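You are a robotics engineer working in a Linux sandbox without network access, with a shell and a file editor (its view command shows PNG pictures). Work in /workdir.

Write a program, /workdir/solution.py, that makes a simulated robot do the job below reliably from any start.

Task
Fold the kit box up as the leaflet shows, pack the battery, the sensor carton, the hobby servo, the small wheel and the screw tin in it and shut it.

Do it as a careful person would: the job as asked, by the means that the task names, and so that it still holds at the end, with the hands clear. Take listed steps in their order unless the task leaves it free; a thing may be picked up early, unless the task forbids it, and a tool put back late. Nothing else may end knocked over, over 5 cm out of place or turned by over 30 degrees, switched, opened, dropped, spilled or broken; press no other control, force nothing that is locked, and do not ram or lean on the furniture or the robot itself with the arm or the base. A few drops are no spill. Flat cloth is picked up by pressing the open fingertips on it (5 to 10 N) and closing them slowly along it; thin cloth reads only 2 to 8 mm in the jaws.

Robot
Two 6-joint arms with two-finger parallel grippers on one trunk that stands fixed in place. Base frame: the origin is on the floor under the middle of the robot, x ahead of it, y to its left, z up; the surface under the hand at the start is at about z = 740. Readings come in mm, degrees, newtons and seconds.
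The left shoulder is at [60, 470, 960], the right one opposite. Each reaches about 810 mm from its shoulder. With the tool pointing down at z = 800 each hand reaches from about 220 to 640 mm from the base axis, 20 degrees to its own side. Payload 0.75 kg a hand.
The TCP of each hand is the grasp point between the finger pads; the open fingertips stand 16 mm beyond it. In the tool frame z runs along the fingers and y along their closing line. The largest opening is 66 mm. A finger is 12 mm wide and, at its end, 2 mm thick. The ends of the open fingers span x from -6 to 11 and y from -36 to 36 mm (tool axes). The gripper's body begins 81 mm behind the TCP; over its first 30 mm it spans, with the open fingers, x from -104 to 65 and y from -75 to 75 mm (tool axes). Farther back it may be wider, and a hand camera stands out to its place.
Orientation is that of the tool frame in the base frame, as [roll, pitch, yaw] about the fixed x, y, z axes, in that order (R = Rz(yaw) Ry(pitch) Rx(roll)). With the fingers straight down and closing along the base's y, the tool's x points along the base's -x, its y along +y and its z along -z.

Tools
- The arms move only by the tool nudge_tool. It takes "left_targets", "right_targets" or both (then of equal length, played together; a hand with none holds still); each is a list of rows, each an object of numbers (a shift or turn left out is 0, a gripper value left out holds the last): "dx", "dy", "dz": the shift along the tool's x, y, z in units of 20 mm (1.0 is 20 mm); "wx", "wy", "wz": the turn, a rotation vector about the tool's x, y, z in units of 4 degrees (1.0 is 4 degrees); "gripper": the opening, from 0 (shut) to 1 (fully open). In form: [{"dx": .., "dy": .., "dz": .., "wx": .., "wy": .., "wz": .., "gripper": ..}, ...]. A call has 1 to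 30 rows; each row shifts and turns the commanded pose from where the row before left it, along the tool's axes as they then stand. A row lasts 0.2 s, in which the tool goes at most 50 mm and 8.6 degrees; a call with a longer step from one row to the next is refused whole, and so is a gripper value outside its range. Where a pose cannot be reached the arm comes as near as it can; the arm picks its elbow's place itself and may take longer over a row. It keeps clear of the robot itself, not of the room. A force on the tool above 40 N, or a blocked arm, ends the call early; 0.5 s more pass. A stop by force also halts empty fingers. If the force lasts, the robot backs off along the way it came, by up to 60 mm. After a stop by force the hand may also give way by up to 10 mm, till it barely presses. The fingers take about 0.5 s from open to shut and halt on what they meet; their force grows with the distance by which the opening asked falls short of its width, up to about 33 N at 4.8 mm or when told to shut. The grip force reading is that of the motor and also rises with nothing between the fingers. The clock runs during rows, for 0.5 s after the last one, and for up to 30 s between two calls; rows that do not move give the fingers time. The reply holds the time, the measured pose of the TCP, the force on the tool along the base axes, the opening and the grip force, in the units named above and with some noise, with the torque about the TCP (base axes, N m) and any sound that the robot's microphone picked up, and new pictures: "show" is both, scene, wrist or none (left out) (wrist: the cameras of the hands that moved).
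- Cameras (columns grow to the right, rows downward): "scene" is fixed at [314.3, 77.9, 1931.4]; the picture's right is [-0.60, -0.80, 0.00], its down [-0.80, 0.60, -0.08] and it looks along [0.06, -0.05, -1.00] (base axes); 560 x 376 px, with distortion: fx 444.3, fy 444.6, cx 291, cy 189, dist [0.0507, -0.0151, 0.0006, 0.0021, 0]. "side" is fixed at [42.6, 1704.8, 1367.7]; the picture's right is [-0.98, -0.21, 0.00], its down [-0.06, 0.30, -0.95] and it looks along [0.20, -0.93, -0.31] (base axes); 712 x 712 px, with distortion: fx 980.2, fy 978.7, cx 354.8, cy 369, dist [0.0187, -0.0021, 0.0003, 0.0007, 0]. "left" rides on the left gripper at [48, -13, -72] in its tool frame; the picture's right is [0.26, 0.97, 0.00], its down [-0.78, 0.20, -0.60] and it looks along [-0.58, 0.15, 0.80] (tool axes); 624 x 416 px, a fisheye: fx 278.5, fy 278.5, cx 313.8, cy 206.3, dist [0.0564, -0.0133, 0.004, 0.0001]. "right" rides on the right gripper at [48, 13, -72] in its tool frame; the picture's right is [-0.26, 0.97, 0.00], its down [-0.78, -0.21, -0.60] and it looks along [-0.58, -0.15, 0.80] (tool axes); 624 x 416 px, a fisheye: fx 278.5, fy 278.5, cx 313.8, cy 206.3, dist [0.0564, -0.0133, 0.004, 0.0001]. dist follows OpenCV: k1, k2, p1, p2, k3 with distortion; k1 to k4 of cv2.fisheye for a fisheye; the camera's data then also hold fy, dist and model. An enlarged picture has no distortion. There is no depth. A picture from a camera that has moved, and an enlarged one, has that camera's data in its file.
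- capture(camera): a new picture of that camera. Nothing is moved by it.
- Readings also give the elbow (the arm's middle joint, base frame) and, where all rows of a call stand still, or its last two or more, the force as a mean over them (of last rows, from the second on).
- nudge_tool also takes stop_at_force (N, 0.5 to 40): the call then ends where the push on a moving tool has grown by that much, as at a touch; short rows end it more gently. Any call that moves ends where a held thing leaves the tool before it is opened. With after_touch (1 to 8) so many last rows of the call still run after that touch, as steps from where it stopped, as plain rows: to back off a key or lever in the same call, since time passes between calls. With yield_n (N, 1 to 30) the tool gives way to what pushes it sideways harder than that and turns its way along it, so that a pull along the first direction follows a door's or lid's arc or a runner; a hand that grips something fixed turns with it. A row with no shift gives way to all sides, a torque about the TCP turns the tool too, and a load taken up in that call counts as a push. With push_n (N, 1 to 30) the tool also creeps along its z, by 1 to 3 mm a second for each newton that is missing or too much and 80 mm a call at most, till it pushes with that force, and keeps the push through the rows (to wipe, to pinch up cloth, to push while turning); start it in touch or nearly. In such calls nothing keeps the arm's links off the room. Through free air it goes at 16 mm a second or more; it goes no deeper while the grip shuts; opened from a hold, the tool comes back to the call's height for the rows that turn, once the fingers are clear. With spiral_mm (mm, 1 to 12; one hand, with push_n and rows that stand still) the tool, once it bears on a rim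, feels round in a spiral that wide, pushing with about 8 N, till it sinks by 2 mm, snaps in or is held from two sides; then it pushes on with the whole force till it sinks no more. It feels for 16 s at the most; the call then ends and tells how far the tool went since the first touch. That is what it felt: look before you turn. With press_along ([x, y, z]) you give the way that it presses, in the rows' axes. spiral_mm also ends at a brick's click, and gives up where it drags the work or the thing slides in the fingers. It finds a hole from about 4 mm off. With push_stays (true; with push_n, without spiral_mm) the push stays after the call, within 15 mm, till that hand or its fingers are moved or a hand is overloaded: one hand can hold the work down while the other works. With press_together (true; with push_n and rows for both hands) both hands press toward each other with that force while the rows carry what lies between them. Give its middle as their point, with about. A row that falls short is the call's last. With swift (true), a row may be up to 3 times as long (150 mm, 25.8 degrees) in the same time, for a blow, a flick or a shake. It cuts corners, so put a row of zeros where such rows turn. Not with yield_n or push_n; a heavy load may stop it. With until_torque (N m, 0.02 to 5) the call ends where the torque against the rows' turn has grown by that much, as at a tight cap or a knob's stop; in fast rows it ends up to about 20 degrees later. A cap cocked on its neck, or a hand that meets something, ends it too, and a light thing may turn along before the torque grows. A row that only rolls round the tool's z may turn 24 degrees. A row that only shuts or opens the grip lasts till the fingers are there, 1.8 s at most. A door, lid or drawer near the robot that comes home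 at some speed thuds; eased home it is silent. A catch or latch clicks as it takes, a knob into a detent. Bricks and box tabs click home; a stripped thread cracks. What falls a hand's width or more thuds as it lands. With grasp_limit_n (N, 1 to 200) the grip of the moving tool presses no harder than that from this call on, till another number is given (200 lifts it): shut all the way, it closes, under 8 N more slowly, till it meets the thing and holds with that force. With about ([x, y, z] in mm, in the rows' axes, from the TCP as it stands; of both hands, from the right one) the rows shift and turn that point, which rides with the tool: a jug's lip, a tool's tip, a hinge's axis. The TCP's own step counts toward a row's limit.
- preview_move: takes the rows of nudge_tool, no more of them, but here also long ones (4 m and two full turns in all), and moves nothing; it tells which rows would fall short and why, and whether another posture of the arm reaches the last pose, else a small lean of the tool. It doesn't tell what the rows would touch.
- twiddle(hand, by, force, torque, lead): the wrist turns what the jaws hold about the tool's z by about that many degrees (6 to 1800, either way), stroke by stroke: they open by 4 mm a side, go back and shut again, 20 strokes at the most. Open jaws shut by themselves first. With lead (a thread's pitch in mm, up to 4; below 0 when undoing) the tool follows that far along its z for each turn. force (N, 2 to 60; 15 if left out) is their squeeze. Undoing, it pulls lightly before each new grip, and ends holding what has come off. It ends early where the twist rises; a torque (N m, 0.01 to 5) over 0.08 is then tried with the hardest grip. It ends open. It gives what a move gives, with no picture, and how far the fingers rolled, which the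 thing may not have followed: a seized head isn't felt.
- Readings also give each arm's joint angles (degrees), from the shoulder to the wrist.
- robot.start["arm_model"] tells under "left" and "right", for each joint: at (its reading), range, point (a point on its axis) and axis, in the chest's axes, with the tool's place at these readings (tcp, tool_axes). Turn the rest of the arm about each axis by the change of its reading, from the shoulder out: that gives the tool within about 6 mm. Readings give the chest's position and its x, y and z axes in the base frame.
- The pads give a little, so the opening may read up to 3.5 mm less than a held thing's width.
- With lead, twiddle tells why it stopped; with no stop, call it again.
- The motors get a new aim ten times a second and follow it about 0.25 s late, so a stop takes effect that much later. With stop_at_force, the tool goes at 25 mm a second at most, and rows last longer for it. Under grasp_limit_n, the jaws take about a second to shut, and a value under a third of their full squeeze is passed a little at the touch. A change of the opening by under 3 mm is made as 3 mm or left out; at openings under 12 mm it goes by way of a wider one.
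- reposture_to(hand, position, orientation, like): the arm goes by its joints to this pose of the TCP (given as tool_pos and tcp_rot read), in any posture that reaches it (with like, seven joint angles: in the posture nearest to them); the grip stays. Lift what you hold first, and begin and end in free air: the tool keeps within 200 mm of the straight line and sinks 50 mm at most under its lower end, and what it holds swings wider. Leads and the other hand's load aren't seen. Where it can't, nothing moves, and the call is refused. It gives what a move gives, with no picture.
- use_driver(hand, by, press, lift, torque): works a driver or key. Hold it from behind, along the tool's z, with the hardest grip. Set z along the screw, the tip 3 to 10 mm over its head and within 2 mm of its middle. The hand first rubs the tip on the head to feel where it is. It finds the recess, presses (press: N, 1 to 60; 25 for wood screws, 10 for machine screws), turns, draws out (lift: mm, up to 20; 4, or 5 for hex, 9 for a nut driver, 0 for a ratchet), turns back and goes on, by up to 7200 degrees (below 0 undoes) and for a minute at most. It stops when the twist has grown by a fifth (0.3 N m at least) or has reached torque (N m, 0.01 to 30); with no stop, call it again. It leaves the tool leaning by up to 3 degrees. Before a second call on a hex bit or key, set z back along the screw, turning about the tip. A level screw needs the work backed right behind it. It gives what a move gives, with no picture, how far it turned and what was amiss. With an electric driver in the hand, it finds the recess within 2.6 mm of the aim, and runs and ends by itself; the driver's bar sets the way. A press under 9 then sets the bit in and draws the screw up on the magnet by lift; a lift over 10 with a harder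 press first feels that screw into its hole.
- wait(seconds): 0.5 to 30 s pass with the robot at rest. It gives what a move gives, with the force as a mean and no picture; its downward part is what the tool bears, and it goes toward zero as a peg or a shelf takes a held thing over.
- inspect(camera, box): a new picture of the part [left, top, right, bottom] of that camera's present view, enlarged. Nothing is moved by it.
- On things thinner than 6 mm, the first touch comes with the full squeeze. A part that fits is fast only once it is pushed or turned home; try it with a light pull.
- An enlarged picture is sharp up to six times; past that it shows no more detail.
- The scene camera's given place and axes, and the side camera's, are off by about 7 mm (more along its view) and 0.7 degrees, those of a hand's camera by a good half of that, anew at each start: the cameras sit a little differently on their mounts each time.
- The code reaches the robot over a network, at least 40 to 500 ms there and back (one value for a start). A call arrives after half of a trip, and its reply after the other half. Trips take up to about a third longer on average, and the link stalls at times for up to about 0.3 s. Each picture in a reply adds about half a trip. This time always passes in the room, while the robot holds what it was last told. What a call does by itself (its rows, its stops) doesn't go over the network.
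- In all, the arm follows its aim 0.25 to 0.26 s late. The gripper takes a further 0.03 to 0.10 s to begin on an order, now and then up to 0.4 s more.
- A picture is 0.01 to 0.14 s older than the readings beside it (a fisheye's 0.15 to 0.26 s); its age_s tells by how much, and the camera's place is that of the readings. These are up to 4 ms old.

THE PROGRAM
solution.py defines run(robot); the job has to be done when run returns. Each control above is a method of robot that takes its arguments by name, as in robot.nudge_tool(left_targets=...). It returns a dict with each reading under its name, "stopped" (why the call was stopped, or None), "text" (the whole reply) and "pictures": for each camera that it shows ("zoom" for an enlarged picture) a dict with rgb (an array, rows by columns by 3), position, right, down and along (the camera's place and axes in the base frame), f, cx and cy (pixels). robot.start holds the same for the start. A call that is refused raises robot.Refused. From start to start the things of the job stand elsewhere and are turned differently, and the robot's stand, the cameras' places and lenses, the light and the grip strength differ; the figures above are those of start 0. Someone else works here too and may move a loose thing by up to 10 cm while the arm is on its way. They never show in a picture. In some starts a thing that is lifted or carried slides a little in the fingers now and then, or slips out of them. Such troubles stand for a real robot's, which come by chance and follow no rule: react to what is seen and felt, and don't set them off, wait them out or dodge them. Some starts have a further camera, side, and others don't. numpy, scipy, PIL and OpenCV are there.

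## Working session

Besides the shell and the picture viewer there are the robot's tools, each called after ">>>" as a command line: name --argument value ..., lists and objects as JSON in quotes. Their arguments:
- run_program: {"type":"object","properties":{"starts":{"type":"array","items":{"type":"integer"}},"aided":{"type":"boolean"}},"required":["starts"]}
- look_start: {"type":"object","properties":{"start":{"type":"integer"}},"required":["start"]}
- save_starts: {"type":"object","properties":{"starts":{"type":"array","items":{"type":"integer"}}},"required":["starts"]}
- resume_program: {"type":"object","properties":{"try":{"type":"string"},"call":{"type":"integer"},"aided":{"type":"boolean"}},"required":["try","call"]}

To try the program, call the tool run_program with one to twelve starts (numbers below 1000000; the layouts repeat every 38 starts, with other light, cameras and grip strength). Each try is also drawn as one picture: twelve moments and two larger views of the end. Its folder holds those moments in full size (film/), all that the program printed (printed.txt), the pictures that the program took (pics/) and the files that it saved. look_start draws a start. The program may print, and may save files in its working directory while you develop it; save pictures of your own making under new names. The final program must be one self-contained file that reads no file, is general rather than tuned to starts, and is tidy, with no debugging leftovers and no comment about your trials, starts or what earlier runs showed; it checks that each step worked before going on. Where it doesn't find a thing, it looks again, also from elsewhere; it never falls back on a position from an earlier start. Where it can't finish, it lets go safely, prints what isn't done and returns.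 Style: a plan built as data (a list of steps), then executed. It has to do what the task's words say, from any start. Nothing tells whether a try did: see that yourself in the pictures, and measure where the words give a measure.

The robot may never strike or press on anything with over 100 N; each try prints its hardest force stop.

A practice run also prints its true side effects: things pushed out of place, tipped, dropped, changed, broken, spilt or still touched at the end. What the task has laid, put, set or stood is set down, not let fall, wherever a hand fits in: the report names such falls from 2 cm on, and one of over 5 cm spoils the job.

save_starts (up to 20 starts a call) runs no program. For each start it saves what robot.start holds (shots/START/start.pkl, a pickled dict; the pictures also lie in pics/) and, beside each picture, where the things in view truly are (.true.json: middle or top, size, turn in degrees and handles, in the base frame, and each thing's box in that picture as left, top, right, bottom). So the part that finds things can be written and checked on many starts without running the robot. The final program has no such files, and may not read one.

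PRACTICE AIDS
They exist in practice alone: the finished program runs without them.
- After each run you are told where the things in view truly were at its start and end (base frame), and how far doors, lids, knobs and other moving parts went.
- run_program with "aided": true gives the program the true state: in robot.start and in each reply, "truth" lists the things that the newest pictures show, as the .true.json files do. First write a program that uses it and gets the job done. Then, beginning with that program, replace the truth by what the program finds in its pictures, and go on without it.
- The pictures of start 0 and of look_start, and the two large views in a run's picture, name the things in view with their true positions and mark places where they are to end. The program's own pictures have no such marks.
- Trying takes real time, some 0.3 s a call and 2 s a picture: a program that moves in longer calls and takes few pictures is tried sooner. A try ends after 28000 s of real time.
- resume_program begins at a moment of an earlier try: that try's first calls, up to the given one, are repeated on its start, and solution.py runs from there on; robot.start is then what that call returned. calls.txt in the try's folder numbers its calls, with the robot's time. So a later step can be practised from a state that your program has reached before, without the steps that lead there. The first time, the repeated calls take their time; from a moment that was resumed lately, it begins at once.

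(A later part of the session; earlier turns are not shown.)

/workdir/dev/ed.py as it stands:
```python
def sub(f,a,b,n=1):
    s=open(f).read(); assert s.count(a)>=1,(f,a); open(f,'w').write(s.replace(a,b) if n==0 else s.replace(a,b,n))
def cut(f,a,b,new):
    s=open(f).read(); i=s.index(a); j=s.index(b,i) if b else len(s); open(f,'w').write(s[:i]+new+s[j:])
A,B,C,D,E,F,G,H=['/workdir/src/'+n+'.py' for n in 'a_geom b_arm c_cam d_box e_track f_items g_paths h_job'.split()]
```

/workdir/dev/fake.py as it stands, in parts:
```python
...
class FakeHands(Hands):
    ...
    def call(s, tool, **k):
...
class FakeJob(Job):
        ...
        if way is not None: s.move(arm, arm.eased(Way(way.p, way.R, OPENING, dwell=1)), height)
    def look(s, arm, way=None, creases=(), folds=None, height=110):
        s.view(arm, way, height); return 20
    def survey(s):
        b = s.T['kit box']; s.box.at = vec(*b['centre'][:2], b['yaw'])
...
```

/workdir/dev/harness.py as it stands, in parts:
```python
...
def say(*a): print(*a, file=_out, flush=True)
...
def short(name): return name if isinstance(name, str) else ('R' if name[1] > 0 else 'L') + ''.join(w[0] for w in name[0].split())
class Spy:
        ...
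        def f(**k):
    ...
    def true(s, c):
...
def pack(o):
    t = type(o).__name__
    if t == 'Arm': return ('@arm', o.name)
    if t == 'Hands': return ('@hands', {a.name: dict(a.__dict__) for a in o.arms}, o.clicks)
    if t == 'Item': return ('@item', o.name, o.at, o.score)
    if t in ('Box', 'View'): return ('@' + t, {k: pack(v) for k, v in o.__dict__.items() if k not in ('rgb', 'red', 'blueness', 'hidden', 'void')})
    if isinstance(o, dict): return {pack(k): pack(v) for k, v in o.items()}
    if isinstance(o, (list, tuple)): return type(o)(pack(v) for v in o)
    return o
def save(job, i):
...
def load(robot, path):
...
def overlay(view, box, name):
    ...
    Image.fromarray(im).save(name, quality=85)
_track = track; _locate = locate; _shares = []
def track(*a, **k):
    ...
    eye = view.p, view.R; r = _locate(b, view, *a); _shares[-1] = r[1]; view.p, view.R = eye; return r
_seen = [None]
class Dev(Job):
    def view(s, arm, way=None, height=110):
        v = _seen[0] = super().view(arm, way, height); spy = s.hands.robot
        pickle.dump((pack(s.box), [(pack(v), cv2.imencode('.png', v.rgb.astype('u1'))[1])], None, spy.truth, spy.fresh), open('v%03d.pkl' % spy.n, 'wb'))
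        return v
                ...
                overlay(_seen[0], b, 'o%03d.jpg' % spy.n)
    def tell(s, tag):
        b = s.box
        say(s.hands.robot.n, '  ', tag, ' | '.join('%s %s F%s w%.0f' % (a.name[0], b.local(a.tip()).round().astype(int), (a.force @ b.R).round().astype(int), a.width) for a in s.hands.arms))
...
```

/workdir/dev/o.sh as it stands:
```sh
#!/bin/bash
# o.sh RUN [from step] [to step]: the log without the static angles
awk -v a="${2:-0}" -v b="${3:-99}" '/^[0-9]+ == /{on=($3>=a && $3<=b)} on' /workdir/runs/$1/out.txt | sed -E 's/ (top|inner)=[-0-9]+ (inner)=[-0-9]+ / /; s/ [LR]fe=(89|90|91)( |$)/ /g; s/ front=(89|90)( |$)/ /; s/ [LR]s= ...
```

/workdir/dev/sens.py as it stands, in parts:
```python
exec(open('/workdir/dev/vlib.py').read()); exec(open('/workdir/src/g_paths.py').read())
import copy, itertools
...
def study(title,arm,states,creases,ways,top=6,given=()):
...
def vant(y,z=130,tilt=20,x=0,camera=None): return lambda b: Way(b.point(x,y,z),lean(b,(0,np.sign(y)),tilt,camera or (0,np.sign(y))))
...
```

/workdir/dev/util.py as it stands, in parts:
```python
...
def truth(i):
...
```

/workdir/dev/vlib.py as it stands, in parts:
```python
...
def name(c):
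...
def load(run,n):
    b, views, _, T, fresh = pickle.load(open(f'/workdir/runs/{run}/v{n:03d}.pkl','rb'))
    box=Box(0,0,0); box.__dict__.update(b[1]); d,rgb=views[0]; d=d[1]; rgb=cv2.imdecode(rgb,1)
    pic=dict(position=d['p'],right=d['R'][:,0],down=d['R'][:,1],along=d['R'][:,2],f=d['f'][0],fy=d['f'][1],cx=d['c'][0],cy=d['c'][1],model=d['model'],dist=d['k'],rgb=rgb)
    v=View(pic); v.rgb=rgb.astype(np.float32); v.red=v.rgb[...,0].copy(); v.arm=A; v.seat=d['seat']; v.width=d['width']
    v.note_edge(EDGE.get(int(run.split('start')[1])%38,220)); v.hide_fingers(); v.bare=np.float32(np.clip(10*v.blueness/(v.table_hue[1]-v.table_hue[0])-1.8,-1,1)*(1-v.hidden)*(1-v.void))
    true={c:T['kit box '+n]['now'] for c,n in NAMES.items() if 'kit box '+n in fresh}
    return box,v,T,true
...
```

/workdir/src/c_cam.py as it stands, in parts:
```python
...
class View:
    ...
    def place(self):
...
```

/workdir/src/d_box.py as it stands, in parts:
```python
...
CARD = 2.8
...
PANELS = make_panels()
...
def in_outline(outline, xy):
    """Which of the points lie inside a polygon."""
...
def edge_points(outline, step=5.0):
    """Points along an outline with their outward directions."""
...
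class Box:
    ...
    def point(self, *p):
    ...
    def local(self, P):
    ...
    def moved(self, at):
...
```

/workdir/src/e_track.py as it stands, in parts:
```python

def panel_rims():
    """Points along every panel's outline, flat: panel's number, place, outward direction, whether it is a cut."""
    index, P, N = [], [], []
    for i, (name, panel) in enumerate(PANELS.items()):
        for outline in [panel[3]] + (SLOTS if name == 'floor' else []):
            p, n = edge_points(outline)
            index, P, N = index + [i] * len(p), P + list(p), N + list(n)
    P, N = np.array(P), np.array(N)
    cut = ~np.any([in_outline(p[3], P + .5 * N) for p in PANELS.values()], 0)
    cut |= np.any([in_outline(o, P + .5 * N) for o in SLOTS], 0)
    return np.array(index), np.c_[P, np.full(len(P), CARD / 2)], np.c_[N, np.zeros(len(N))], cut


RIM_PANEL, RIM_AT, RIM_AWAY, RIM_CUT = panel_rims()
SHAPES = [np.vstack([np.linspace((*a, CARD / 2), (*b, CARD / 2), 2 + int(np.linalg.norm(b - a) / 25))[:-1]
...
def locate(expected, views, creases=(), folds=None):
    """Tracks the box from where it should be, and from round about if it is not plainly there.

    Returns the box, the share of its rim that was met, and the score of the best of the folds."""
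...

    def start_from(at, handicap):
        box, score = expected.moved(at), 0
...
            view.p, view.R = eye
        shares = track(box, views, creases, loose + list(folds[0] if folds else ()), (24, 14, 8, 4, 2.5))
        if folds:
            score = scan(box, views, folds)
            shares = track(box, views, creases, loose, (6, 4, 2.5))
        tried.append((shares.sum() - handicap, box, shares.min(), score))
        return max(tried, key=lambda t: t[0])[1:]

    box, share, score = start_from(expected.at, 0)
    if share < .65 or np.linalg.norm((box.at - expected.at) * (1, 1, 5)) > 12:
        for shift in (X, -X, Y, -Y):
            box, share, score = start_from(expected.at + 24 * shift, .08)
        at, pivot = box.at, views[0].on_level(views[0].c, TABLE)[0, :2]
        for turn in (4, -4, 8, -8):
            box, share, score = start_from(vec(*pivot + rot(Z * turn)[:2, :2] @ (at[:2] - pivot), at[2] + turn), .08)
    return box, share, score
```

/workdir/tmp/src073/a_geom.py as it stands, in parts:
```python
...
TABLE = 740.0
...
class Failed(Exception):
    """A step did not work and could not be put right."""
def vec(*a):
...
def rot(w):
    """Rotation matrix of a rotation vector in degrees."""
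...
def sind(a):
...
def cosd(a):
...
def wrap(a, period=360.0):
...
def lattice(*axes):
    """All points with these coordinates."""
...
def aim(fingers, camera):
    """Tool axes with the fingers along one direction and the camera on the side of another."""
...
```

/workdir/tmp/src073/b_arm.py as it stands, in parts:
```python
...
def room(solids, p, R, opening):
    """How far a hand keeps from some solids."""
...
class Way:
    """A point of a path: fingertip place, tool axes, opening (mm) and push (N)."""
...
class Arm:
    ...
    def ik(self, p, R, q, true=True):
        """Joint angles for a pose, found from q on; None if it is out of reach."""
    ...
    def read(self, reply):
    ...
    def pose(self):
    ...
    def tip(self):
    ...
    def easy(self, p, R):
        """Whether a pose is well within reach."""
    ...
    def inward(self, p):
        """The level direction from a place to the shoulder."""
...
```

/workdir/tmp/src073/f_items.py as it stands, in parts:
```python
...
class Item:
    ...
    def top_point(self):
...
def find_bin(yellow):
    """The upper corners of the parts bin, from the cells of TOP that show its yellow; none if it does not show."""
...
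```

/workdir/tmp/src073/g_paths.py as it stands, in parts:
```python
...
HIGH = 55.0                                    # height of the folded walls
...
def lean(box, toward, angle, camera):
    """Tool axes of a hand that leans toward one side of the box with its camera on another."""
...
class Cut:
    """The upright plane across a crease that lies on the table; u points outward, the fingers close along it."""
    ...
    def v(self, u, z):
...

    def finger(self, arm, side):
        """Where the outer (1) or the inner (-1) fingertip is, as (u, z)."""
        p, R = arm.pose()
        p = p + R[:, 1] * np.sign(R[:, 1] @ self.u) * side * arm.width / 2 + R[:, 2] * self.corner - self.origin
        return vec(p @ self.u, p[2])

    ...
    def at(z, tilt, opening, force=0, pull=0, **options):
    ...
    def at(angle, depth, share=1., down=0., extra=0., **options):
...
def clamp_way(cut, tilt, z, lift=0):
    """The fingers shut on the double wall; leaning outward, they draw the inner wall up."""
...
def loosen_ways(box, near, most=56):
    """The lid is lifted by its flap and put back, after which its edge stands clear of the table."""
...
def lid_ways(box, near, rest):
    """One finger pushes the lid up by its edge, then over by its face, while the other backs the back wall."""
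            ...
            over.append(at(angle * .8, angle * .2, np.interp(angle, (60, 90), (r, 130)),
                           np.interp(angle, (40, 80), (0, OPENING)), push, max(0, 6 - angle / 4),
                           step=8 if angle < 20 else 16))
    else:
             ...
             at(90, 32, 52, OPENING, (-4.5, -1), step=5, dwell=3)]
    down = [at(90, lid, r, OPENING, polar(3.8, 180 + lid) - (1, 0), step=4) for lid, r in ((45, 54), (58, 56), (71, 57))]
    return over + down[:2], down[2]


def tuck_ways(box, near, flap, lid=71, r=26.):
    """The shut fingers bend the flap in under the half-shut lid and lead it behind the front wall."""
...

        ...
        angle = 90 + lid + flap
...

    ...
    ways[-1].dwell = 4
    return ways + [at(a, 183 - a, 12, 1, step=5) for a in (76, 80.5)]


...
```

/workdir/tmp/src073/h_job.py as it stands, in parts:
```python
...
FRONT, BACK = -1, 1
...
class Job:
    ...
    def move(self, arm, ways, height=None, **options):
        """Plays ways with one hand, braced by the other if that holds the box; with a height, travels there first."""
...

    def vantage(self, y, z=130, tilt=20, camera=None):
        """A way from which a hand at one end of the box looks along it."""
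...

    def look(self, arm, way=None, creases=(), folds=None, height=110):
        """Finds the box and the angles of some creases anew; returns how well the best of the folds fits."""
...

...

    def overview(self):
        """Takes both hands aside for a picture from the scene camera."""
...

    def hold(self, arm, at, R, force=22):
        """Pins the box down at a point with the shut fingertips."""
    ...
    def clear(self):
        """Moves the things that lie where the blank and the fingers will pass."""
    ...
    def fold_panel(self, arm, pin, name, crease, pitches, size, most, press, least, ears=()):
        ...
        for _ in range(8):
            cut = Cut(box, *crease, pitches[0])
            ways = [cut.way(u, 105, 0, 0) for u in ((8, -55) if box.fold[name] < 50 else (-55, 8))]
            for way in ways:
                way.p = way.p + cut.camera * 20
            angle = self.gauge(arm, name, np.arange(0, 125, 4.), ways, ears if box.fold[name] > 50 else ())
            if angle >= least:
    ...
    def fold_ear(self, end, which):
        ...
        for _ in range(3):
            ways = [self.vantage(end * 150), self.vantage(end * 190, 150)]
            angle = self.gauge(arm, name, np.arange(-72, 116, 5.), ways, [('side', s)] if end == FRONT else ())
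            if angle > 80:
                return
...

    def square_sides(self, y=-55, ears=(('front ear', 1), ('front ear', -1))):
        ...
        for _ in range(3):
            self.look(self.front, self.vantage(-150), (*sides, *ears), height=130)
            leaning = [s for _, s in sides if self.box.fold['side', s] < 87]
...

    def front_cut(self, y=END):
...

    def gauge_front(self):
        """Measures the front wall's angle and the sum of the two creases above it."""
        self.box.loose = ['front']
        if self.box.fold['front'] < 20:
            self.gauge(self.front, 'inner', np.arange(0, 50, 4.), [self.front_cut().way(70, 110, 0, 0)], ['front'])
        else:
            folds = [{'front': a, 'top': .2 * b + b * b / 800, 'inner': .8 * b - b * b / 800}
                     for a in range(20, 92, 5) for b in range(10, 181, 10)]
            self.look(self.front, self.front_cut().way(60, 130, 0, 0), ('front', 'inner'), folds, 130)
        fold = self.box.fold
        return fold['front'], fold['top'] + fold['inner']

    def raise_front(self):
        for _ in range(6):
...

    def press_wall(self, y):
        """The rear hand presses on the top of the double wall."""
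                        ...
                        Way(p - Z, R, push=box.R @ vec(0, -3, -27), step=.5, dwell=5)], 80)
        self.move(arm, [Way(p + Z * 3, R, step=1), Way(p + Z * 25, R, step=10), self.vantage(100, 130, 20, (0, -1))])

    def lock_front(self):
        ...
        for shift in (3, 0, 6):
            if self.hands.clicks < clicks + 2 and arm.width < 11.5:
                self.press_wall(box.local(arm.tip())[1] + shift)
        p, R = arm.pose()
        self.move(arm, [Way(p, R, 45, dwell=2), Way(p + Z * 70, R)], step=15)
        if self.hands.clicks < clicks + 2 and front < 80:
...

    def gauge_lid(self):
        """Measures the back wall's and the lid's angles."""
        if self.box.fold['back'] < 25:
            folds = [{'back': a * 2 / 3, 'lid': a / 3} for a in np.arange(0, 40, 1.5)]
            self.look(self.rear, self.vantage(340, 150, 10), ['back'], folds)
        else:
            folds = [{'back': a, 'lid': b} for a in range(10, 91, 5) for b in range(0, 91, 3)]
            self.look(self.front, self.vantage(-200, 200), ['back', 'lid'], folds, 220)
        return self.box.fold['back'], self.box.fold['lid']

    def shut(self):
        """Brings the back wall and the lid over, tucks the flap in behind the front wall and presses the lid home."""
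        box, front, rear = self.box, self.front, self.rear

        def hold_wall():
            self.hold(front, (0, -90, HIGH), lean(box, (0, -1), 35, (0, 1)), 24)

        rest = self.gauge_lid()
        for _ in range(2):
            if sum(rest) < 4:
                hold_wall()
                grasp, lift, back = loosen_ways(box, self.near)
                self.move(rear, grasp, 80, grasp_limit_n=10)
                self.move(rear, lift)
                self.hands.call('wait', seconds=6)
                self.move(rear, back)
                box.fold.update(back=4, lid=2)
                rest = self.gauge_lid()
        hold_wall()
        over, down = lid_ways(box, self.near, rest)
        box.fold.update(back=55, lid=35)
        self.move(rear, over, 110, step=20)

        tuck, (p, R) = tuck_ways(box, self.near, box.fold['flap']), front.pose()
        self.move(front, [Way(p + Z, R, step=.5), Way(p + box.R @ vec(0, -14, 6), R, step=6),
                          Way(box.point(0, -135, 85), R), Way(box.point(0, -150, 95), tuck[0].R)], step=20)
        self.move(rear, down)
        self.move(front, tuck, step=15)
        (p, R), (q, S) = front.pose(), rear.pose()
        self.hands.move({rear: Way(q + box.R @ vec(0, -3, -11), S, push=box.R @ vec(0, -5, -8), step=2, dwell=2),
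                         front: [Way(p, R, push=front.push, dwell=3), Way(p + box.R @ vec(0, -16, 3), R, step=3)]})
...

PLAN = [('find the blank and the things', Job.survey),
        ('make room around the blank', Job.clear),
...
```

```bash
cd /workdir && python3 - <<'EOF'
exec(open('/workdir/dev/ed.py').read())
cut(E, 'def panel_rims(', 'RIM_PANEL, RIM_AT', '''def panel_rims():
    """Points along every panel's outline, flat: panel's number, place, outward direction, whether it is a cut."""
    rims = [edge_points(panel[3]) for panel in PANELS.values()]
    index = np.repeat(range(len(rims)), [len(P) for P, _ in rims])
    P, N = map(np.vstack, zip(*rims))
    cut = ~np.any([in_outline(panel[3], P + .5 * N) for panel in PANELS.values()], 0)
    return index, np.c_[P, np.full(len(P), CARD / 2)], np.c_[N, np.zeros(len(N))], cut


''')
sub(E, '''    eyes, tried = [(view.p, view.R) for view in views], []
    loose = [name for name in expected.loose if name not in creases]
''', '''    loose, tried = [name for name in expected.loose if name not in creases], []
    loose += [('front ear', s) for s in (1, -1) if expected.fold['inner'] > 85]
''')
sub(E, '''        box, score = expected.moved(at), 0
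        for view, eye in zip(views, eyes):
            view.p, view.R = eye
''', '''        box, score = expected.moved(at), np.inf
        for view in views:
            view.place()
''')
sub('/workdir/dev/vlib.py', "    true={c:", "    v.place=lambda v=v,p=v.p,R=v.R: v.__dict__.update(p=p,R=R)\n    true={c:")
EOF
cat > tmp/t3.py <<'EOF'
__name__='x'; exec(open('/workdir/dev/sens.py').read())
L={**W,'flap':67}
ways={'v%d z%d t%d'%(y,z,t):vant(y,z,t) for y,z,t in ((-200,200,20),(-150,130,20),(-150,200,20),(-230,90,35),(-230,130,35),(-200,130,45),(-100,300,10),(-30,300,0))}
ways.update({'side x%d y%d z%d'%(x,y,z):vant(y,z,27,x,(1,0)) for x,y,z in ((0,-150,95),(60,-150,110),(100,-130,130),(60,-200,130),(100,-100,170))})
study('held','l',[{**L,'back':90,'lid':a} for a in (64,71,78)],['lid'],ways,4,[(w,) for w in ways if 'side' in w])
study('shut','l',[{**L,'back':88,'lid':a,'flap':86} for a in (80,86,92)],['lid'],ways,4)
study('open F','l',[{**L,'back':a,'lid':b} for a,b in ((53,18),(50,50),(35,10))],['back','lid'],ways,4)
ways={'v%d z%d t%d'%(y,z,t):vant(y,z,t) for y,z,t in ((340,150,10),(300,250,10),(200,300,0),(400,200,20),(100,300,0),(300,300,10))}
ways.update({'side x%d y%d z%d'%(x,y,z):vant(y,z,0,x,(1,0)) for x,y,z in ((100,200,280),(100,300,250),(60,150,300))})
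study('open R','r',[{**L,'back':a,'lid':b} for a,b in ((4,2),(20,8),(53,18),(50,50),(88,80))],['back','lid'],ways,5)
EOF
OMP_NUM_THREADS=1 python3 tmp/t3.py;  OMP_NUM_THREADS=1 python3 dev/regress.py '073_*' | head -1
```

```text
== held
  0.2 ('v-230 z90 t35',) [0.2 0.2 0.3] xy 2.9 [74, 65, 36]
  0.3 ('side x100 y-130 z130',) [0.2 0.3 0.3] xy 1.5 [56, 75, 82]
  0.3 ('side x60 y-150 z110',) [0.2 0.3 0.4] xy 1.6 [25, 42, 42]
  0.2 ('v-230 z90 t35', 'v-200 z130 t45') [0.1 0.1 0.2] xy 1.5 [74, 65, 36] [69, 82, 10]
  0.2 ('v-230 z90 t35', 'side x60 y-150 z110') [0.1 0.1 0.2] xy 1.2 [74, 65, 36] [25, 42, 42]
  0.2 ('v-230 z90 t35', 'side x100 y-130 z130') [0.1 0.1 0.2] xy 1.2 [74, 65, 36] [56, 75, 82]
  0.2 ('v-230 z90 t35', 'side x100 y-100 z170') [0.2 0.1 0.2] xy 1.2 [74, 65, 36] [101, 137, 127]
  0.3 ('side x100 y-130 z130',) [0.2 0.3 0.3] xy 1.5 [56, 75, 82]
  0.3 ('side x60 y-150 z110',) [0.2 0.3 0.4] xy 1.6 [25, 42, 42]
  0.3 ('side x100 y-100 z170',) [0.3 0.3 0.4] xy 1.5 [101, 137, 127]
  0.5 ('side x60 y-200 z130',) [0.2 0.4 0.7] xy 1.8 [19, 22, 31]
  1.4 ('side x0 y-150 z95',) [0.3 0.5 2.3] xy 2.3 [10, 6, 30]
== shut
  0.3 ('side x100 y-130 z130',) [0.3 0.3 0.3] xy 1.5 [73, 67, 57]
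  0.3 ('side x60 y-150 z110',) [0.3 0.3 0.4] xy 1.6 [47, 48, 44]
  0.4 ('v-230 z90 t35',) [0.3 0.4 0.4] xy 2.8 [33, 18, 138]
  0.2 ('v-230 z90 t35', 'v-200 z130 t45') [0.2 0.2 0.2] xy 1.5 [33, 18, 138] [11, 106, 123]
  0.2 ('v-230 z90 t35', 'side x60 y-150 z110') [0.2 0.2 0.2] xy 1.2 [33, 18, 138] [47, 48, 44]
  0.2 ('v-230 z90 t35', 'side x100 y-130 z130') [0.2 0.3 0.2] xy 1.2 [33, 18, 138] [73, 67, 57]
  0.2 ('side x60 y-150 z110', 'side x100 y-130 z130') [0.2 0.2 0.2] xy 1.1 [47, 48, 44] [73, 67, 57]
== open F
  3.0 ('v-30 z300 t0',) [2.3 2.5 3.1] [2.6 2.6 4.3] xy 2.0 [102, 124, 106]
  5.7 ('v-100 z300 t10',) [5.5 3.  5.5] [7.6 2.9 7.7] xy 2.1 [70, 103, 96]
  8.1 ('v-150 z200 t20',) [6.  7.5 4.8] [11.5 10.1  6.8] xy 1.9 [37, 32, 80]
  2.5 ('v-100 z300 t10', 'v-30 z300 t0') [1.9 1.8 2.7] [2.2 1.9 3.8] xy 1.5 [70, 103, 96] [102, 124, 106]
  2.6 ('v-150 z130 t20', 'v-30 z300 t0') [1.9 2.2 2.7] [2.2 2.3 3.7] xy 1.3 [35, 23, 47] [102, 124, 106]
  2.6 ('v-150 z200 t20', 'v-30 z300 t0') [2.  2.2 2.6] [2.3 2.3 3.6] xy 1.4 [37, 32, 80] [102, 124, 106]
  2.6 ('v-200 z200 t20', 'v-30 z300 t0') [2.  2.2 2.7] [2.3 2.3 3.8] xy 1.4 [46, 44, 78] [102, 124, 106]
== open R
  2.2 ('side x100 y200 z280',) [2.5 1.8 1.1 1.5 3.2] [3.3 2.2 1.2 1.6 2.1] xy 2.6 [174, 179, 202, 120, 67]
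  2.5 ('v340 z150 t10',) [1.9 1.5 2.9 1.8 3.1] [2.5 1.8 3.5 1.8 2.7] xy 2.8 [97, 90, 100, 129, 270]
  2.5 ('v400 z200 t20',) [1.8 1.6 2.  1.7 4.1] [2.2 2.  3.2 1.7 3.6] xy 3.1 [153, 118, 206, 201, 270]
  1.3 ('v400 z200 t20', 'side x100 y200 z280') [1.5 1.2 0.8 0.9 1.8] [1.8 1.5 0.9 1.  1.5] xy 1.7 [153, 118, 206, 201, 270] [174, 179, 202, 120, 67]
  1.3 ('v340 z150 t10', 'side x100 y200 z280') [1.5 1.1 1.  0.9 1.6] [2.  1.4 1.  1.  1.4] xy 1.6 [97, 90, 100, 129, 270] [174, 179, 202, 120, 67]
  1.4 ('v400 z200 t20', 'v100 z300 t0') [1.7 1.4 0.8 0.7 1.3] [2.1 1.8 1.  0.8 1.1] xy 1.7 [153, 118, 206, 201, 270] [35, 40, 105, 193, 149]
  1.4 ('v400 z200 t20', 'side x60 y150 z300') [1.5 1.3 1.  0.9 1.6] [1.9 1.6 1.2 1.  1.4] xy 1.7 [153, 118, 206, 201, 270] [158, 156, 171, 77, 43]
  1.4 ('v340 z150 t10', 'v100 z300 t0') [1.7 1.3 1.  0.8 1.3] [2.3 1.6 1.1 0.8 1.1] xy 1.6 [97, 90, 100, 129, 270] [35, 40, 105, 193, 149]
320 looks 60 s; mean share 0.813 share<.65: 12 angle err median 1.0, >4: 7, >7: 3 of 166
```

```bash
cd /workdir && python3 - <<'EOF'
exec(open('/workdir/dev/ed.py').read())
cut(H, '    def vantage(', '    def overview(', '''    def vantage(self, y, z=130, tilt=20, aside=None):
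        """A way from which a hand at one end of the box looks along it; or across it, from so far toward the robot."""
        end = (0, np.sign(y))
        return Way(self.box.point(self.near * (aside or 0), y, z),
                   lean(self.box, end, tilt, end if aside is None else (self.near, 0)))

    def look(self, arm, *ways, creases=(), folds=None, height=110):
        """Finds the box and the angles of some creases anew; folds: the ways in which these may stand."""
        views = [self.view(arm, way, height) for way in ways or [None]]
        box, share, score = locate(self.box, views, creases, folds)
        if share < .6 or score < 15:
            views.append(self.view(arm, Way(arm.goal[0] + vec(-35, 0, 50), arm.goal[1]), height))
            box, share, score = locate(self.box, views, creases, folds)
        if share < .5:
            raise Failed('the box is not where it was')
        if score < 15:
            raise Failed('a panel cannot be made out')
        self.box.at, self.box.fold = box.at, box.fold

    def gauge(self, arm, name, angles, ways, others=(), height=80):
        """Measures a crease."""
        self.look(arm, *ways, creases=(name, *others), folds=[{name: angle} for angle in angles], height=height)
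        return self.box.fold[name]

''')
sub(H, '''            cut = Cut(box, *crease, pitches[0])
            ways = [cut.way(u, 105, 0, 0) for u in ((8, -55) if box.fold[name] < 50 else (-55, 8))]
            for way in ways:
                way.p = way.p + cut.camera * 20
''', '''            cut = Cut(box, *crease, pitches[0])
            ways = [cut.over(-65), cut.over(30)] if ears or name != 'flap' else [cut.over(-20), self.vantage(420, 110)]
'''.replace("if ears or name", "if name"))
sub(G, '''    def finger(self, arm, side):''', '''    def over(self, u, z=105, back=20):
        """A way from which the hand looks along the crease."""
        return Way(self.origin + self.v(u, z) + self.camera * back, self.upright)

    def finger(self, arm, side):''')
sub(H, '''            ways = [self.vantage(end * 150), self.vantage(end * 190, 150)]
            angle = self.gauge(arm, name, np.arange(-72, 116, 5.), ways, [('side', s)] if end == FRONT else ())
''', '''            angle = self.gauge(arm, name, np.arange(-72, 116, 5.), [self.vantage(end * 150)], [('side', s)] * (end == FRONT))
''')
sub(H, "self.look(self.front, self.vantage(-150), (*sides, *ears), height=130)", "self.look(self.front, self.vantage(-150), creases=(*sides, *ears), height=130)")
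cut(H, '    def gauge_front(', '    def raise_front(', '''    def gauge_front(self):
        """Measures the front wall's angle and the sum of the two creases above it."""
        self.box.loose = ['front']
        folds = [{'front': a, 'top': .2 * b + b * b / 800, 'inner': .8 * b - b * b / 800}
                 for a in (0, *range(10, 92, 5)) for b in (*range(0, 40, 4), *range(40, 181, 10))]
        self.look(self.front, self.vantage(-220), self.front_cut().over(10, 130, 70),
                  creases=('front', 'inner'), folds=folds, height=130)
        fold = self.box.fold
        return fold['front'], fold['top'] + fold['inner']

''')
cut(H, '    def gauge_lid(', 'PLAN = [', '''    def gauge_lid(self):
        """Measures the back wall's and the lid's angles while no hand holds them."""
        folds = [{'back': a, 'lid': b} for a in range(0, 91, 5) for b in range(0, 91, 5) if b < 1.2 * a + 10]
        folds += [{'back': a * 2 / 3, 'lid': a / 3} for a in np.arange(1.5, 20, 1.5)]
        self.look(self.rear, self.vantage(200, 280, 0, 100), self.vantage(380, 190),
                  creases=('back', 'lid'), folds=folds, height=280)
        return self.box.fold['back'], self.box.fold['lid']

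    def gauge_gap(self, *ways):
        """Measures the lid's angle when it is nearly shut."""
        self.box.fold['back'] = 90
        return self.gauge(self.front, 'lid', np.arange(56, 93, 1.5), [self.vantage(-130, 130, 27, 100), *ways])

    def hold_wall(self):
        self.hold(self.front, (0, -90, HIGH), lean(self.box, (0, -1), 35, (0, 1)), 24)

    def lower_lid(self):
        """The rear hand brings the back wall up and holds the lid half shut; returns the lid's angle."""
        box, front, rear = self.box, self.front, self.rear
        rest = self.gauge_lid()
        for _ in range(2):
            if sum(rest) < 3:
                self.hold_wall()
                grasp, lift, back = loosen_ways(box, self.near)
                self.move(rear, grasp, 80, grasp_limit_n=10)
                self.move(rear, lift)
                self.hands.call('wait', seconds=6)
                self.move(rear, back)
                rest = self.gauge_lid()
        self.hold_wall()
        over, down = lid_ways(box, self.near, rest)
        self.move(rear, over, 110, step=20)
        p, R = front.pose()
        self.move(front, [Way(p + Z, R, step=.5), Way(p + box.R @ vec(0, -14, 6), R, step=6),
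                          Way(box.point(0, -135, 85), R)], step=20)
        for _ in range(3):
            self.move(rear, down)
            lid = self.gauge_gap(self.vantage(-150, 110, 27, 60))
            if 63 < lid < 73:
                return lid
            down.p = down.p + Z * np.clip(lid - 68, -8, 8)
        raise Failed('the lid is not where the hand should hold it')

    def shut(self):
        """Brings the lid over, tucks the flap in behind the front wall and presses the lid home."""
        box, front, rear = self.box, self.front, self.rear
        box.loose = ['back']
        tuck = tuck_ways(box, self.near, box.fold['flap'], self.lower_lid())
        self.move(front, [Way(tuck[0].p + box.R @ vec(0, -30, 0), tuck[0].R, 0, dwell=1)] + tuck, step=15)
        (p, R), (q, S) = front.pose(), rear.pose()
        q[2] = box.point(0, 0, 47)[2]
        self.hands.move({rear: Way(q + box.R @ vec(0, -3, 0), S, push=box.R @ vec(0, -5, -8), step=2.5, dwell=2),
                         front: [Way(p, R, push=front.push, dwell=4), Way(p + box.R @ vec(0, -16, 3), R, step=3)]})

        p, R = box.point(0, -58, HIGH), lean(box, (0, -1), 15, (self.near, 0))
        self.move(front, [Way(box.point(0, -100, 100), R), Way(p + Z * 44, R), Way(p + Z * 24, R, step=10),
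                          Way(p, R, push=-3 * Z, step=4, dwell=2)], step=15)
        for force in (7, 11, 16):
            if front.tip()[2] - p[2] > 1:
                self.move(front, Way(p, R, push=-force * Z, dwell=3))
        if front.tip()[2] - p[2] > 10:
            raise Failed('the flap is not behind the front wall')
        self.hands.call('wait', seconds=8)
        q, S = rear.pose()
        self.move(rear, [Way(q + box.R @ vec(0, 4, 4), S, step=2), Way(q + box.R @ vec(0, 30, 80), S, step=15),
                         self.vantage(250, 150)])
        flap, box.fold['flap'] = box.fold['flap'], 88
        if self.gauge_gap(self.vantage(-230, 90, 35)) < 85:
            box.fold['flap'] = flap
            raise Failed('the lid does not stay down')


''')
sub(G, "for lid, r in ((45, 54), (58, 56), (71, 57))]", "for lid, r in ((45, 54), (58, 56), (68, 57))]")
sub(G, "def tuck_ways(box, near, flap, lid=71, r=26.):", "def tuck_ways(box, near, flap, lid, r=26.):")
sub(G, "    return ways + [at(a, 183 - a, 12, 1, step=5) for a in (76, 80.5)]", "    return ways + [at(a, 183 - a, 12, 1, step=5) for a in np.linspace(lid, 80.5, 4)[1:]]")

hf='/workdir/dev/harness.py'
cut(hf, '_track = track;', '_seen = [None]', '''_track = track; _locate = locate; _shares = []; _got = []
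def track(*a, **k):
    _shares.append(0); return _track(*a, **k)
def locate(b, views, *a):
    r = _locate(b, views, *a); _got[:] = r
    for v in views: v.place()
    return r
''')
sub(hf, '_seen = [None]', '_seen = []')
sub(hf, "v = _seen[0] = super().view(arm, way, height); spy = s.hands.robot", "v = super().view(arm, way, height); spy = s.hands.robot; _seen.append((spy.n, v, set(spy.fresh)))")
cut(hf, '    def look(', '    def tell(', '''    def look(s, arm, *ways, creases=(), folds=None, height=110):
        spy = s.hands.robot; _shares.clear(); _seen.clear(); _got.clear()
        try: super().look(arm, *ways, creases=creases, folds=folds, height=height)
        finally:
            if _got:
                t = spy.truth.get('kit box'); b, share, score = _got; spy.fresh = set().union(*[f for _, _, f in _seen])
                say(','.join(str(n) for n, *_ in _seen), ' look', arm.name[0], b.at, 'err', np.r_[b.at[:2] - t['centre'][:2], wrap(b.at[2] - t['yaw'])] if t else '', 'share %.2f/%d' % (share, len(_shares)), 's%.0f' % score if folds else '', ' '.join('%s=%.0f(%s)' % (short(c), b.fold[c], spy.true(c)) for c in creases), '|', spy.folds() if len(creases) else '')
                for n, v, _ in _seen: overlay(v, b, 'o%03d.jpg' % n)
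''')
sub(hf, "'hidden', 'void')", "'hidden', 'void', 'bare')")
ff='/workdir/dev/fake.py'
sub(ff, '''    def look(s, arm, way=None, creases=(), folds=None, height=110):
        s.view(arm, way, height); return 20
''', '''    def look(s, arm, *ways, creases=(), folds=None, height=110):
        for way in ways: s.view(arm, way, height)
        if 'shut' in s.hands.tag:
            s.lids = getattr(s, 'lids', 0) + 1; s.box.fold.update(zip(('back', 'lid'), [(0, 0), (4, 2), (90, 68), (90, 90)][s.lids - 1]))
''')
EOF
grep -n "self.look(" src/h_job.py; cat dev/fakeall.sh; bash dev/fakeall.sh 2>&1 | cut -c1-260
```

```text
86:        self.look(arm, *ways, creases=(name, *others), folds=[{name: angle} for angle in angles], height=height)
420:            self.look(self.rear, self.vantage(250, 150, 10))
521:            self.look(self.front, self.vantage(-150), creases=(*sides, *ears), height=130)
538:        self.look(self.front, self.vantage(-220), self.front_cut().over(10, 130, 70),
592:        self.look(arm, self.vantage(-150))
607:                self.look(arm, self.vantage(300 if arm is self.rear else -260, 150, 10))
614:            self.look(self.rear if arm is self.front else self.front)
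623:        self.look(self.rear, self.vantage(200, 280, 0, 100), self.vantage(380, 190),
cd /workdir; (python3 dev/fake.py $(seq 0 2 37) > tmp/f0.txt & python3 dev/fake.py $(seq 1 2 37) > tmp/f1.txt; wait); grep -h FAILED tmp/f[01].txt | cut -c1-200; cat tmp/f[01].txt | grep -v FAILED | sed 's/.*|| //' | tr ';' '\n' | sed 's/^ //' | sort | uniq -c; echo moves $(cat tmp/f[01].txt | grep -o -- '->' | wc -l)
Traceback (most recent call last):
  File "/workdir/dev/fake.py", line 80, in <module>
    job.hands.tag = label; t = job.hands.t; job.box.loose = []; getattr(job, step.__name__)(*args); times.append(int(job.hands.t - t))
                                                                ~~~~~~~~~~~~~~~~~~~~~~~~~~~^^^^^^^
  File "<string>", line 584, in lock_front
  File "<string>", line 565, in press_wall
  File "<string>", line 68, in vantage
  File "<string>", line 90, in point
ValueError: setting an array element with a sequence. The requested array has an inhomogeneous shape after 1 dimensions. The detected shape was (3,) + inhomogeneous part.
Traceback (most recent call last):
  File "/workdir/dev/fake.py", line 80, in <module>
    job.hands.tag = label; t = job.hands.t; job.box.loose = []; getattr(job, step.__name__)(*args); times.append(int(job.hands.t - t))
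                                                                ~~~~~~~~~~~~~~~~~~~~~~~~~~~^^^^^^^
  File "<string>", line 584, in lock_front
  File "<string>", line 565, in press_wall
  File "<string>", line 68, in vantage
  File "<string>", line 90, in point
ValueError: setting an array element with a sequence. The requested array has an inhomogeneous shape after 1 dimensions. The detected shape was (3,) + inhomogeneous part.
moves 0
```

```bash
cd /workdir && python3 - <<'EOF'
exec(open('/workdir/dev/ed.py').read())
sub(H, "self.vantage(100, 130, 20, (0, -1))])", "Way(box.point(0, 100, 130), R)])")
sub(H, '''            if self.hands.clicks < clicks + 2 and arm.width < 11.5:
                self.press_wall(box.local(arm.tip())[1] + shift)
''', '''            if self.hands.clicks < clicks + 2 and arm.width < 11.5:
                self.move(arm, clamp_way(cut, -4, arm.tip()[2] - TABLE), grasp_limit_n=13)
                self.press_wall(box.local(arm.tip())[1] + shift)
''')
EOF
bash dev/fakeall.sh 2>&1 | cut -c1-260; grep -h "^0 " tmp/f0.txt
```

```text
     37 fold down the inner wall: gap 10
      1 fold down the inner wall: gap 11
      1 fold up the far side: body 0
      1 fold up the far side: body 1
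     38 fold up the far side: gap 13
     38 fold up the far wing: gap 14
      1 pack the hobby servo: body -5
moves 63
0 811s x 398 398 edge 220; S; S; S || fold up the far side: gap 13; fold down the inner wall: gap 10; fold up the far wing: gap 14
```

```bash
cd /workdir && sed -i 's/cut.over(-65), cut.over(30)/cut.over(-55), cut.over(30)/' src/h_job.py && dev/o.sh 073_start1 16 16 | head -30; ls runs/073_start1/ck_* | tail -3; ls runs/073_start1/s*.jpg; grep -B1 -A1 "body" tmp/f[01].txt | grep body | cut -c1-200; python3 - <<'EOF'
from PIL import Image
import glob
a=Image.open(sorted(glob.glob('/workdir/runs/073_start1/s[0-9]*.jpg'))[-1]); a=a.resize((a.width*2,a.height*2),Image.LANCZOS); a.save('/workdir/tmp/a.png')
EOF
```

```text
208 == 16 pack the sensor carton t=728
209 look r [396.9 24.6 178.2] err [-4.1 0.6 -0.8] share 0.83/1 | 
210 item sensor carton [580. 314. 171.] 0.87 true [578.0, 318.0, 750.0] 172.0
211 item sensor carton [581. 313. 171.] 0.87 true [578.0, 318.0, 750.0] 172.0
212 miss [8.1 -2. -13.4] l [-167 -295 7] F[-2 0 2] w0 | r [2 299 150] F[1 1 1] w66
212 TROUBLE the fingertips did not land on the sensor carton ['pack', 'grasp', 'rake', 'rake']
212 at l [-167 -295 7] F[-2 0 2] w0 | r [2 299 150] F[1 1 1] w66
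213 peek trouble flap=66 Rw=99 Lbe=90 Lw=94
217 found again [396.9 24.6 178.2]
218 look r [396.1 24.9 178.3] err [-4.9 0.9 -0.7] share 0.80/1 | 
219 item sensor carton [678. 305. 169.5] 0.87 true [672.0, 312.0, 750.0] 171.0
219 TROUBLE the sensor carton is out of reach ['pack', 'grasp', 'rake', 'rake', 'plan_rake']
219 at l [-100 -314 110] F[3 0 -1] w66 | r [0 299 150] F[2 1 0] w66
220 peek trouble top=83 flap=66 Rw=99 Lbe=90 Lw=94
224 found again [396.1 24.9 178.3]
225 look r [396. 25. 178.5] err [-5. 1. -0.5] share 0.80/1 | 
226 item sensor carton [678. 305. 169.5] 0.87 true [672.0, 312.0, 750.0] 171.0
226 TROUBLE the sensor carton is out of reach ['pack', 'grasp', 'rake', 'rake', 'plan_rake']
226 at l [-119 -325 111] F[4 0 -1] w66 | r [0 300 152] F[2 1 0] w66
227 peek trouble flap=66 Rbe=91 Rw=99 Lbe=90 Lw=94
231 found again [392.2 11. 178.5]
232 look r [396.7 24.8 178.2] err [-4.3 0.8 -0.8] share 0.77/9 | 
233 item sensor carton [678. 305. 169.5] 0.87 true [672.0, 312.0, 750.0] 171.0
233 TROUBLE the sensor carton is out of reach ['pack', 'grasp', 'rake', 'rake', 'plan_rake']
233 at l [-118 -325 111] F[3 -2 0] w66 | r [0 314 151] F[2 1 -1] w66
234 peek trouble flap=66 Rbe=91 Rw=99 Lbe=90 Lw=94
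235 GAVE UP pack the sensor carton
runs/073_start1/ck_73.pkl
runs/073_start1/ck_88.pkl
runs/073_start1/ck_93.pkl
runs/073_start1/s003.jpg
runs/073_start1/s217.jpg
runs/073_start1/s224.jpg
runs/073_start1/s231.jpg
tmp/f0.txt:12 937s x 375 398 edge 200; S; S; S; S; S; S; S; RAKE; servo [237 262]->[320 260]; [320 270] || fold up the far side: gap 13; fold down the inner wall: gap 10; fold up the far wing: gap 14;
tmp/f0.txt:32 971s x 357 398 edge 200; wheel [ 346 -332]->[ 350 -400]; S; S; S; S; S; S; S; RAKE; servo [245 517]->[320 520]; [320 510] || fold up the far side: body 0; fold up the far side: gap 13; f
tmp/f1.txt:37 882s x 398 398 edge 190; carton [386 287]->[390 340]; servo [245 219]->[360 440]; tin [ 489 -290]->[ 520 -350]; S; S; S || fold up the far side: body 1; fold up the far side: gap 13; fol
```

View /workdir/tmp/a.png

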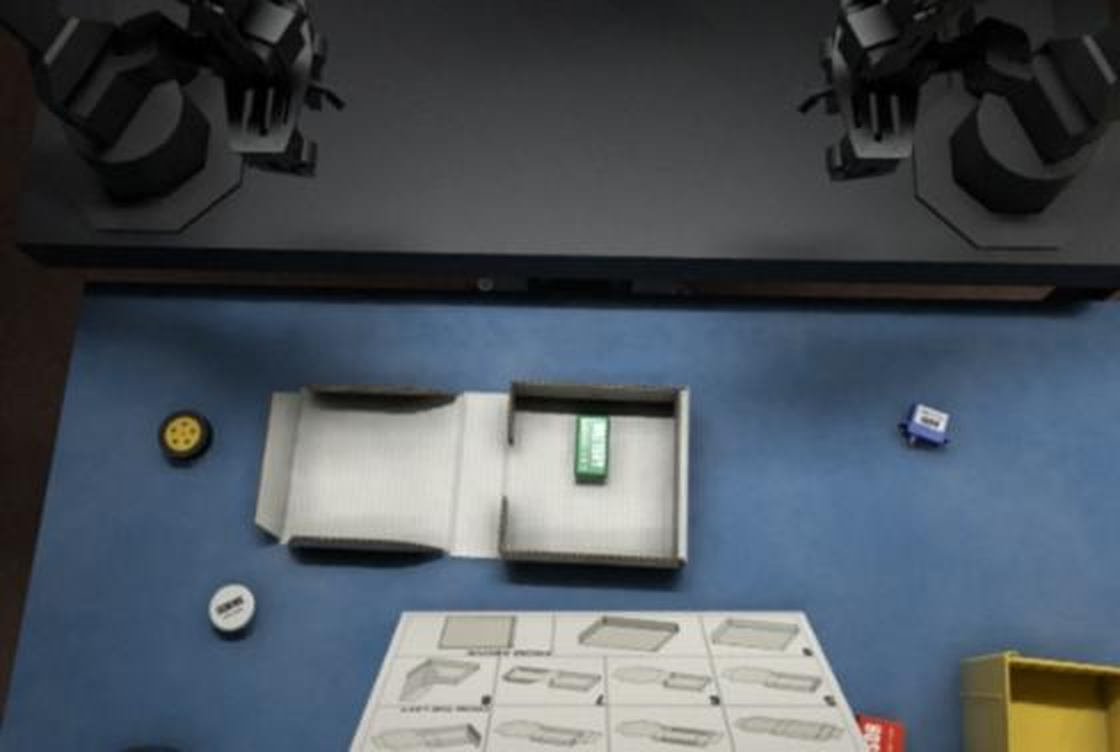

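```bash
cd /workdir && cat > dev/ckl.py <<'EOF'
# load a checkpoint offline: job = ck('073_start1/ck_208.pkl')
import glob, os
os.chdir('/workdir/tmp')
for f in sorted(glob.glob('/workdir/src/[a-h]_*.py')): exec(open(f).read())
exec(open('/workdir/dev/harness.py').read())
class R_: Refused = KeyError; start = {}
def ck(path):
    job, i = load(R_(), path); job.__class__ = Job; return job
EOF
cat > tmp/t4.py <<'EOF'
exec(open('/workdir/dev/ckl.py').read())
job=ck('073_start1/ck_208.pkl'); arm=job.hands.left; item=job.items['sensor carton']; item.at=vec(678,305,169.5)
print(job.stand); b=find_bin(job.seen['yellow']&~job.seen['table']); print(b.min(0),b.max(0))
p=item.top_point()
for tilt in (0,12,22,31,39,48,56):
  for swing in (0,30,-30):
    row=[]
    for turn in (0,40,-40,80,-80):
        toward = rot(Z * swing) @ arm.inward(p)
        R = aim(-Z * cosd(tilt) - toward * sind(tilt), rot(Z * turn) @ toward)
        q=arm.ik(p,R,arm.q)
        row.append('%s%4.0f/%4.0f q5=%s'%('e' if arm.easy(p,R) else '-',room(arm.furniture[1:2],p,R,0),room(arm.furniture[2:],p,R,0),'%.0f'%q[4] if q is not None else '?'))
    print(tilt,swing,' | '.join(row))
EOF
python3 tmp/t4.py; python3 - <<'EOF'
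import sys; sys.path.insert(0,'/workdir/dev'); import util
T=util.truth(1)
for k,v in T.items():
    if 'kit box ' not in k: print(k,{a:b for a,b in v.items() if a in('centre','size','yaw','top')})
EOF
```

```text
[[ 540.7 -174.   740. ]
 [ 533.3  246.   740. ]
 [ 693.6 -171.3 1005. ]
 [ 686.3  248.6 1005. ]
 [ 735.6 -170.6  743. ]
 [ 728.3  249.4  743. ]]
[585. 375. 868.] [990. 655. 868.]
0 0 - -16/   8 q5=? | - -23/   2 q5=? | - -17/  14 q5=? | - -11/  -0 q5=? | - -33/  22 q5=?
0 30 - -23/   2 q5=? | -  -9/  -0 q5=? | - -28/   6 q5=? | -  -7/  -0 q5=? | - -13/  20 q5=?
0 -30 - -23/   9 q5=? | - -15/   9 q5=? | - -42/  20 q5=? | - -14/  -0 q5=? | - -29/  19 q5=?
12 0 - -21/   5 q5=69 | - -18/   0 q5=69 | - -21/  12 q5=69 | -  -6/  -4 q5=68 | - -41/  20 q5=67
12 30 - -29/   9 q5=76 | - -15/   9 q5=74 | - -34/  13 q5=77 | - -13/  -3 q5=72 | - -36/  27 q5=75
12 -30 -  -9/  -2 q5=76 | -  -7/  -2 q5=77 | - -28/   6 q5=74 | -  -7/  -5 q5=75 | - -12/   5 q5=72
22 0 e -16/   3 q5=45 | e -14/  -2 q5=45 | e -31/  11 q5=45 | e  -2/ -11 q5=44 | e -29/  18 q5=44
22 30 e -31/  16 q5=53 | e -20/  12 q5=52 | e -35/  20 q5=53 | e -17/  -8 q5=51 | e -45/  32 q5=53
22 -30 e   3/ -10 q5=53 | e   7/ -11 q5=53 | e -26/  -4 q5=52 | e   6/ -19 q5=53 | e   2/  -5 q5=51
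31 0 e -12/   1 q5=28 | e  -9/  -4 q5=28 | e -32/  11 q5=27 | e   2/ -18 q5=27 | e -19/  16 q5=27
31 30 e -33/  22 q5=40 | e -23/  19 q5=39 | e -38/  25 q5=40 | e -18/  -1 q5=39 | e -46/  37 q5=40
31 -30 e   8/ -20 q5=40 | e  18/ -19 q5=40 | e -11/ -12 q5=39 | e  19/ -25 q5=40 | e  15/ -13 q5=39
39 0 e  -9/  -0 q5=13 | e  -5/  -4 q5=13 | e -15/   9 q5=13 | e   5/ -28 q5=13 | e  -8/  14 q5=13
39 30 e -35/  27 q5=32 | e -24/  16 q5=31 | e -39/  31 q5=32 | e -21/  -0 q5=31 | e -40/  42 q5=32
39 -30 e  23/ -32 q5=32 | e  26/ -33 q5=32 | e   2/ -18 q5=31 | e  31/ -30 q5=32 | e  26/ -19 q5=31
48 0 e  -5/  -1 q5=-2 | e   1/  -4 q5=-3 | e -11/  10 q5=-3 | e   8/ -41 q5=-3 | e   1/  13 q5=-3
48 30 e -37/  33 q5=29 | e -24/   6 q5=28 | e -43/  38 q5=29 | e -24/   3 q5=28 | e -43/  46 q5=29
48 -30 e  33/ -39 q5=29 | e  36/ -43 q5=29 | e  16/ -24 q5=28 | e  44/ -42 q5=29 | e  38/ -25 q5=28
56 0 e  -1/  -1 q5=-16 | e   7/  -9 q5=-16 | e   5/   8 q5=14 | e  11/ -32 q5=-17 | e   8/  12 q5=15
56 30 e -38/  37 q5=32 | e -26/   9 q5=31 | e -38/  45 q5=32 | e -22/   8 q5=31 | e -37/  50 q5=32
56 -30 e  42/ -43 q5=31 | e  45/ -46 q5=32 | e  28/ -28 q5=-33 | e  52/ -56 q5=32 | e  42/ -29 q5=-33
kit box {'centre': [373.0, 34.0, 741.0], 'size': [183.0, 193.0, 3.0], 'yaw': 168.0}
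battery {'centre': [309.0, 475.0, 749.0], 'size': [70.0, 37.0, 19.0], 'yaw': -81.0}
sensor carton {'centre': [578.0, 318.0, 750.0], 'size': [60.0, 44.0, 21.0], 'yaw': 172.0}
hobby servo {'centre': [338.0, 389.0, 750.0], 'size': [54.0, 44.0, 20.0], 'yaw': -110.0}
small wheel {'centre': [364.0, -425.0, 750.0], 'size': [54.0, 54.0, 20.0], 'yaw': -38.0}
screw tin {'centre': [546.0, -292.0, 750.0], 'size': [48.0, 48.0, 20.0], 'yaw': 117.0}
```

```bash
cd /workdir && cat > tmp/t4.py <<'EOF'
exec(open('/workdir/dev/ckl.py').read())
job=ck('073_start1/ck_208.pkl'); arm=job.hands.left; item=job.items['sensor carton']; item.at=vec(678,305,169.5)
for near in (0,18):
  p=item.top_point()+near*arm.inward(item.at); out=[]
  for tilt,swing,turn in lattice((0,12,22,31,39,46),range(-40,41,10),range(-120,121,20)):
        toward = rot(Z * swing) @ arm.inward(p)
        R = aim(-Z * cosd(tilt) - toward * sind(tilt), rot(Z * turn) @ toward)
        if arm.easy(p,R): out.append((round(room(arm.furniture,p,R,0),1),tilt,swing,turn))
  print(np.array(sorted(out)[::-1][:10]).tolist())
EOF
python3 tmp/t4.py; python3 - <<'EOF'
import sys; sys.path.insert(0,'/workdir/dev'); import util, numpy as np
for i in range(38):
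    T=util.truth(i); print(i,' '.join('%s(%d,%d)'%(k.split()[-1][:3],*v['centre'][:2]) for k,v in T.items() if 'kit box' not in k and v['centre'][0]>520 or k in ('parts bin',)))
EOF
```

```text
[[5.6, 46.0, 0.0, -100.0], [2.6, 46.0, 0.0, -120.0], [2.4, 31.0, -10.0, -100.0], [1.5, 39.0, -10.0, -80.0], [1.2, 39.0, 0.0, -100.0], [-0.5, 46.0, 0.0, -80.0], [-0.5, 46.0, -10.0, -80.0], [-1.0, 39.0, -10.0, -100.0], [-1.3, 22.0, -20.0, -100.0], [-2.0, 46.0, -10.0, -60.0]]
[[11.2, 46.0, 0.0, -80.0], [9.6, 31.0, 0.0, -100.0], [9.1, 39.0, 0.0, -100.0], [8.2, 46.0, 0.0, -100.0], [7.2, 46.0, 0.0, -60.0], [7.1, 46.0, 0.0, -120.0], [6.6, 39.0, 0.0, -80.0], [5.6, 46.0, 10.0, -100.0], [3.7, 22.0, -10.0, -100.0], [3.4, 39.0, 10.0, -100.0]]
0 bat(540,304)
1 car(578,318) tin(546,-292)
2 
3 car(636,255) ser(553,316) whe(549,-454)
4 car(635,277) ser(522,360)
5 
6 
7 car(585,357) whe(549,-320) tin(580,-233)
8 bat(597,263) tin(580,-333)
9 
10 
11 
12 tin(537,-496)
13 bat(633,260)
14 car(538,208)
15 tin(597,-202)
16 car(593,356) tin(615,-302)
17 ser(578,409) tin(559,-276)
18 bat(686,201)
19 bat(542,333) car(643,337) tin(588,-351)
20 car(550,409)
21 
22 car(641,297) ser(608,443) tin(604,-312)
23 
24 car(660,325) tin(567,-302)
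25 
26 ser(558,435) whe(562,-297)
27 car(642,329) tin(607,-431)
28 bat(602,284)
29 car(601,319) ser(730,236)
30 tin(532,-266)
31 
32 
33 tin(626,-257)
34 tin(645,-208)
35 bat(596,436) car(555,569)
36 
37 
```

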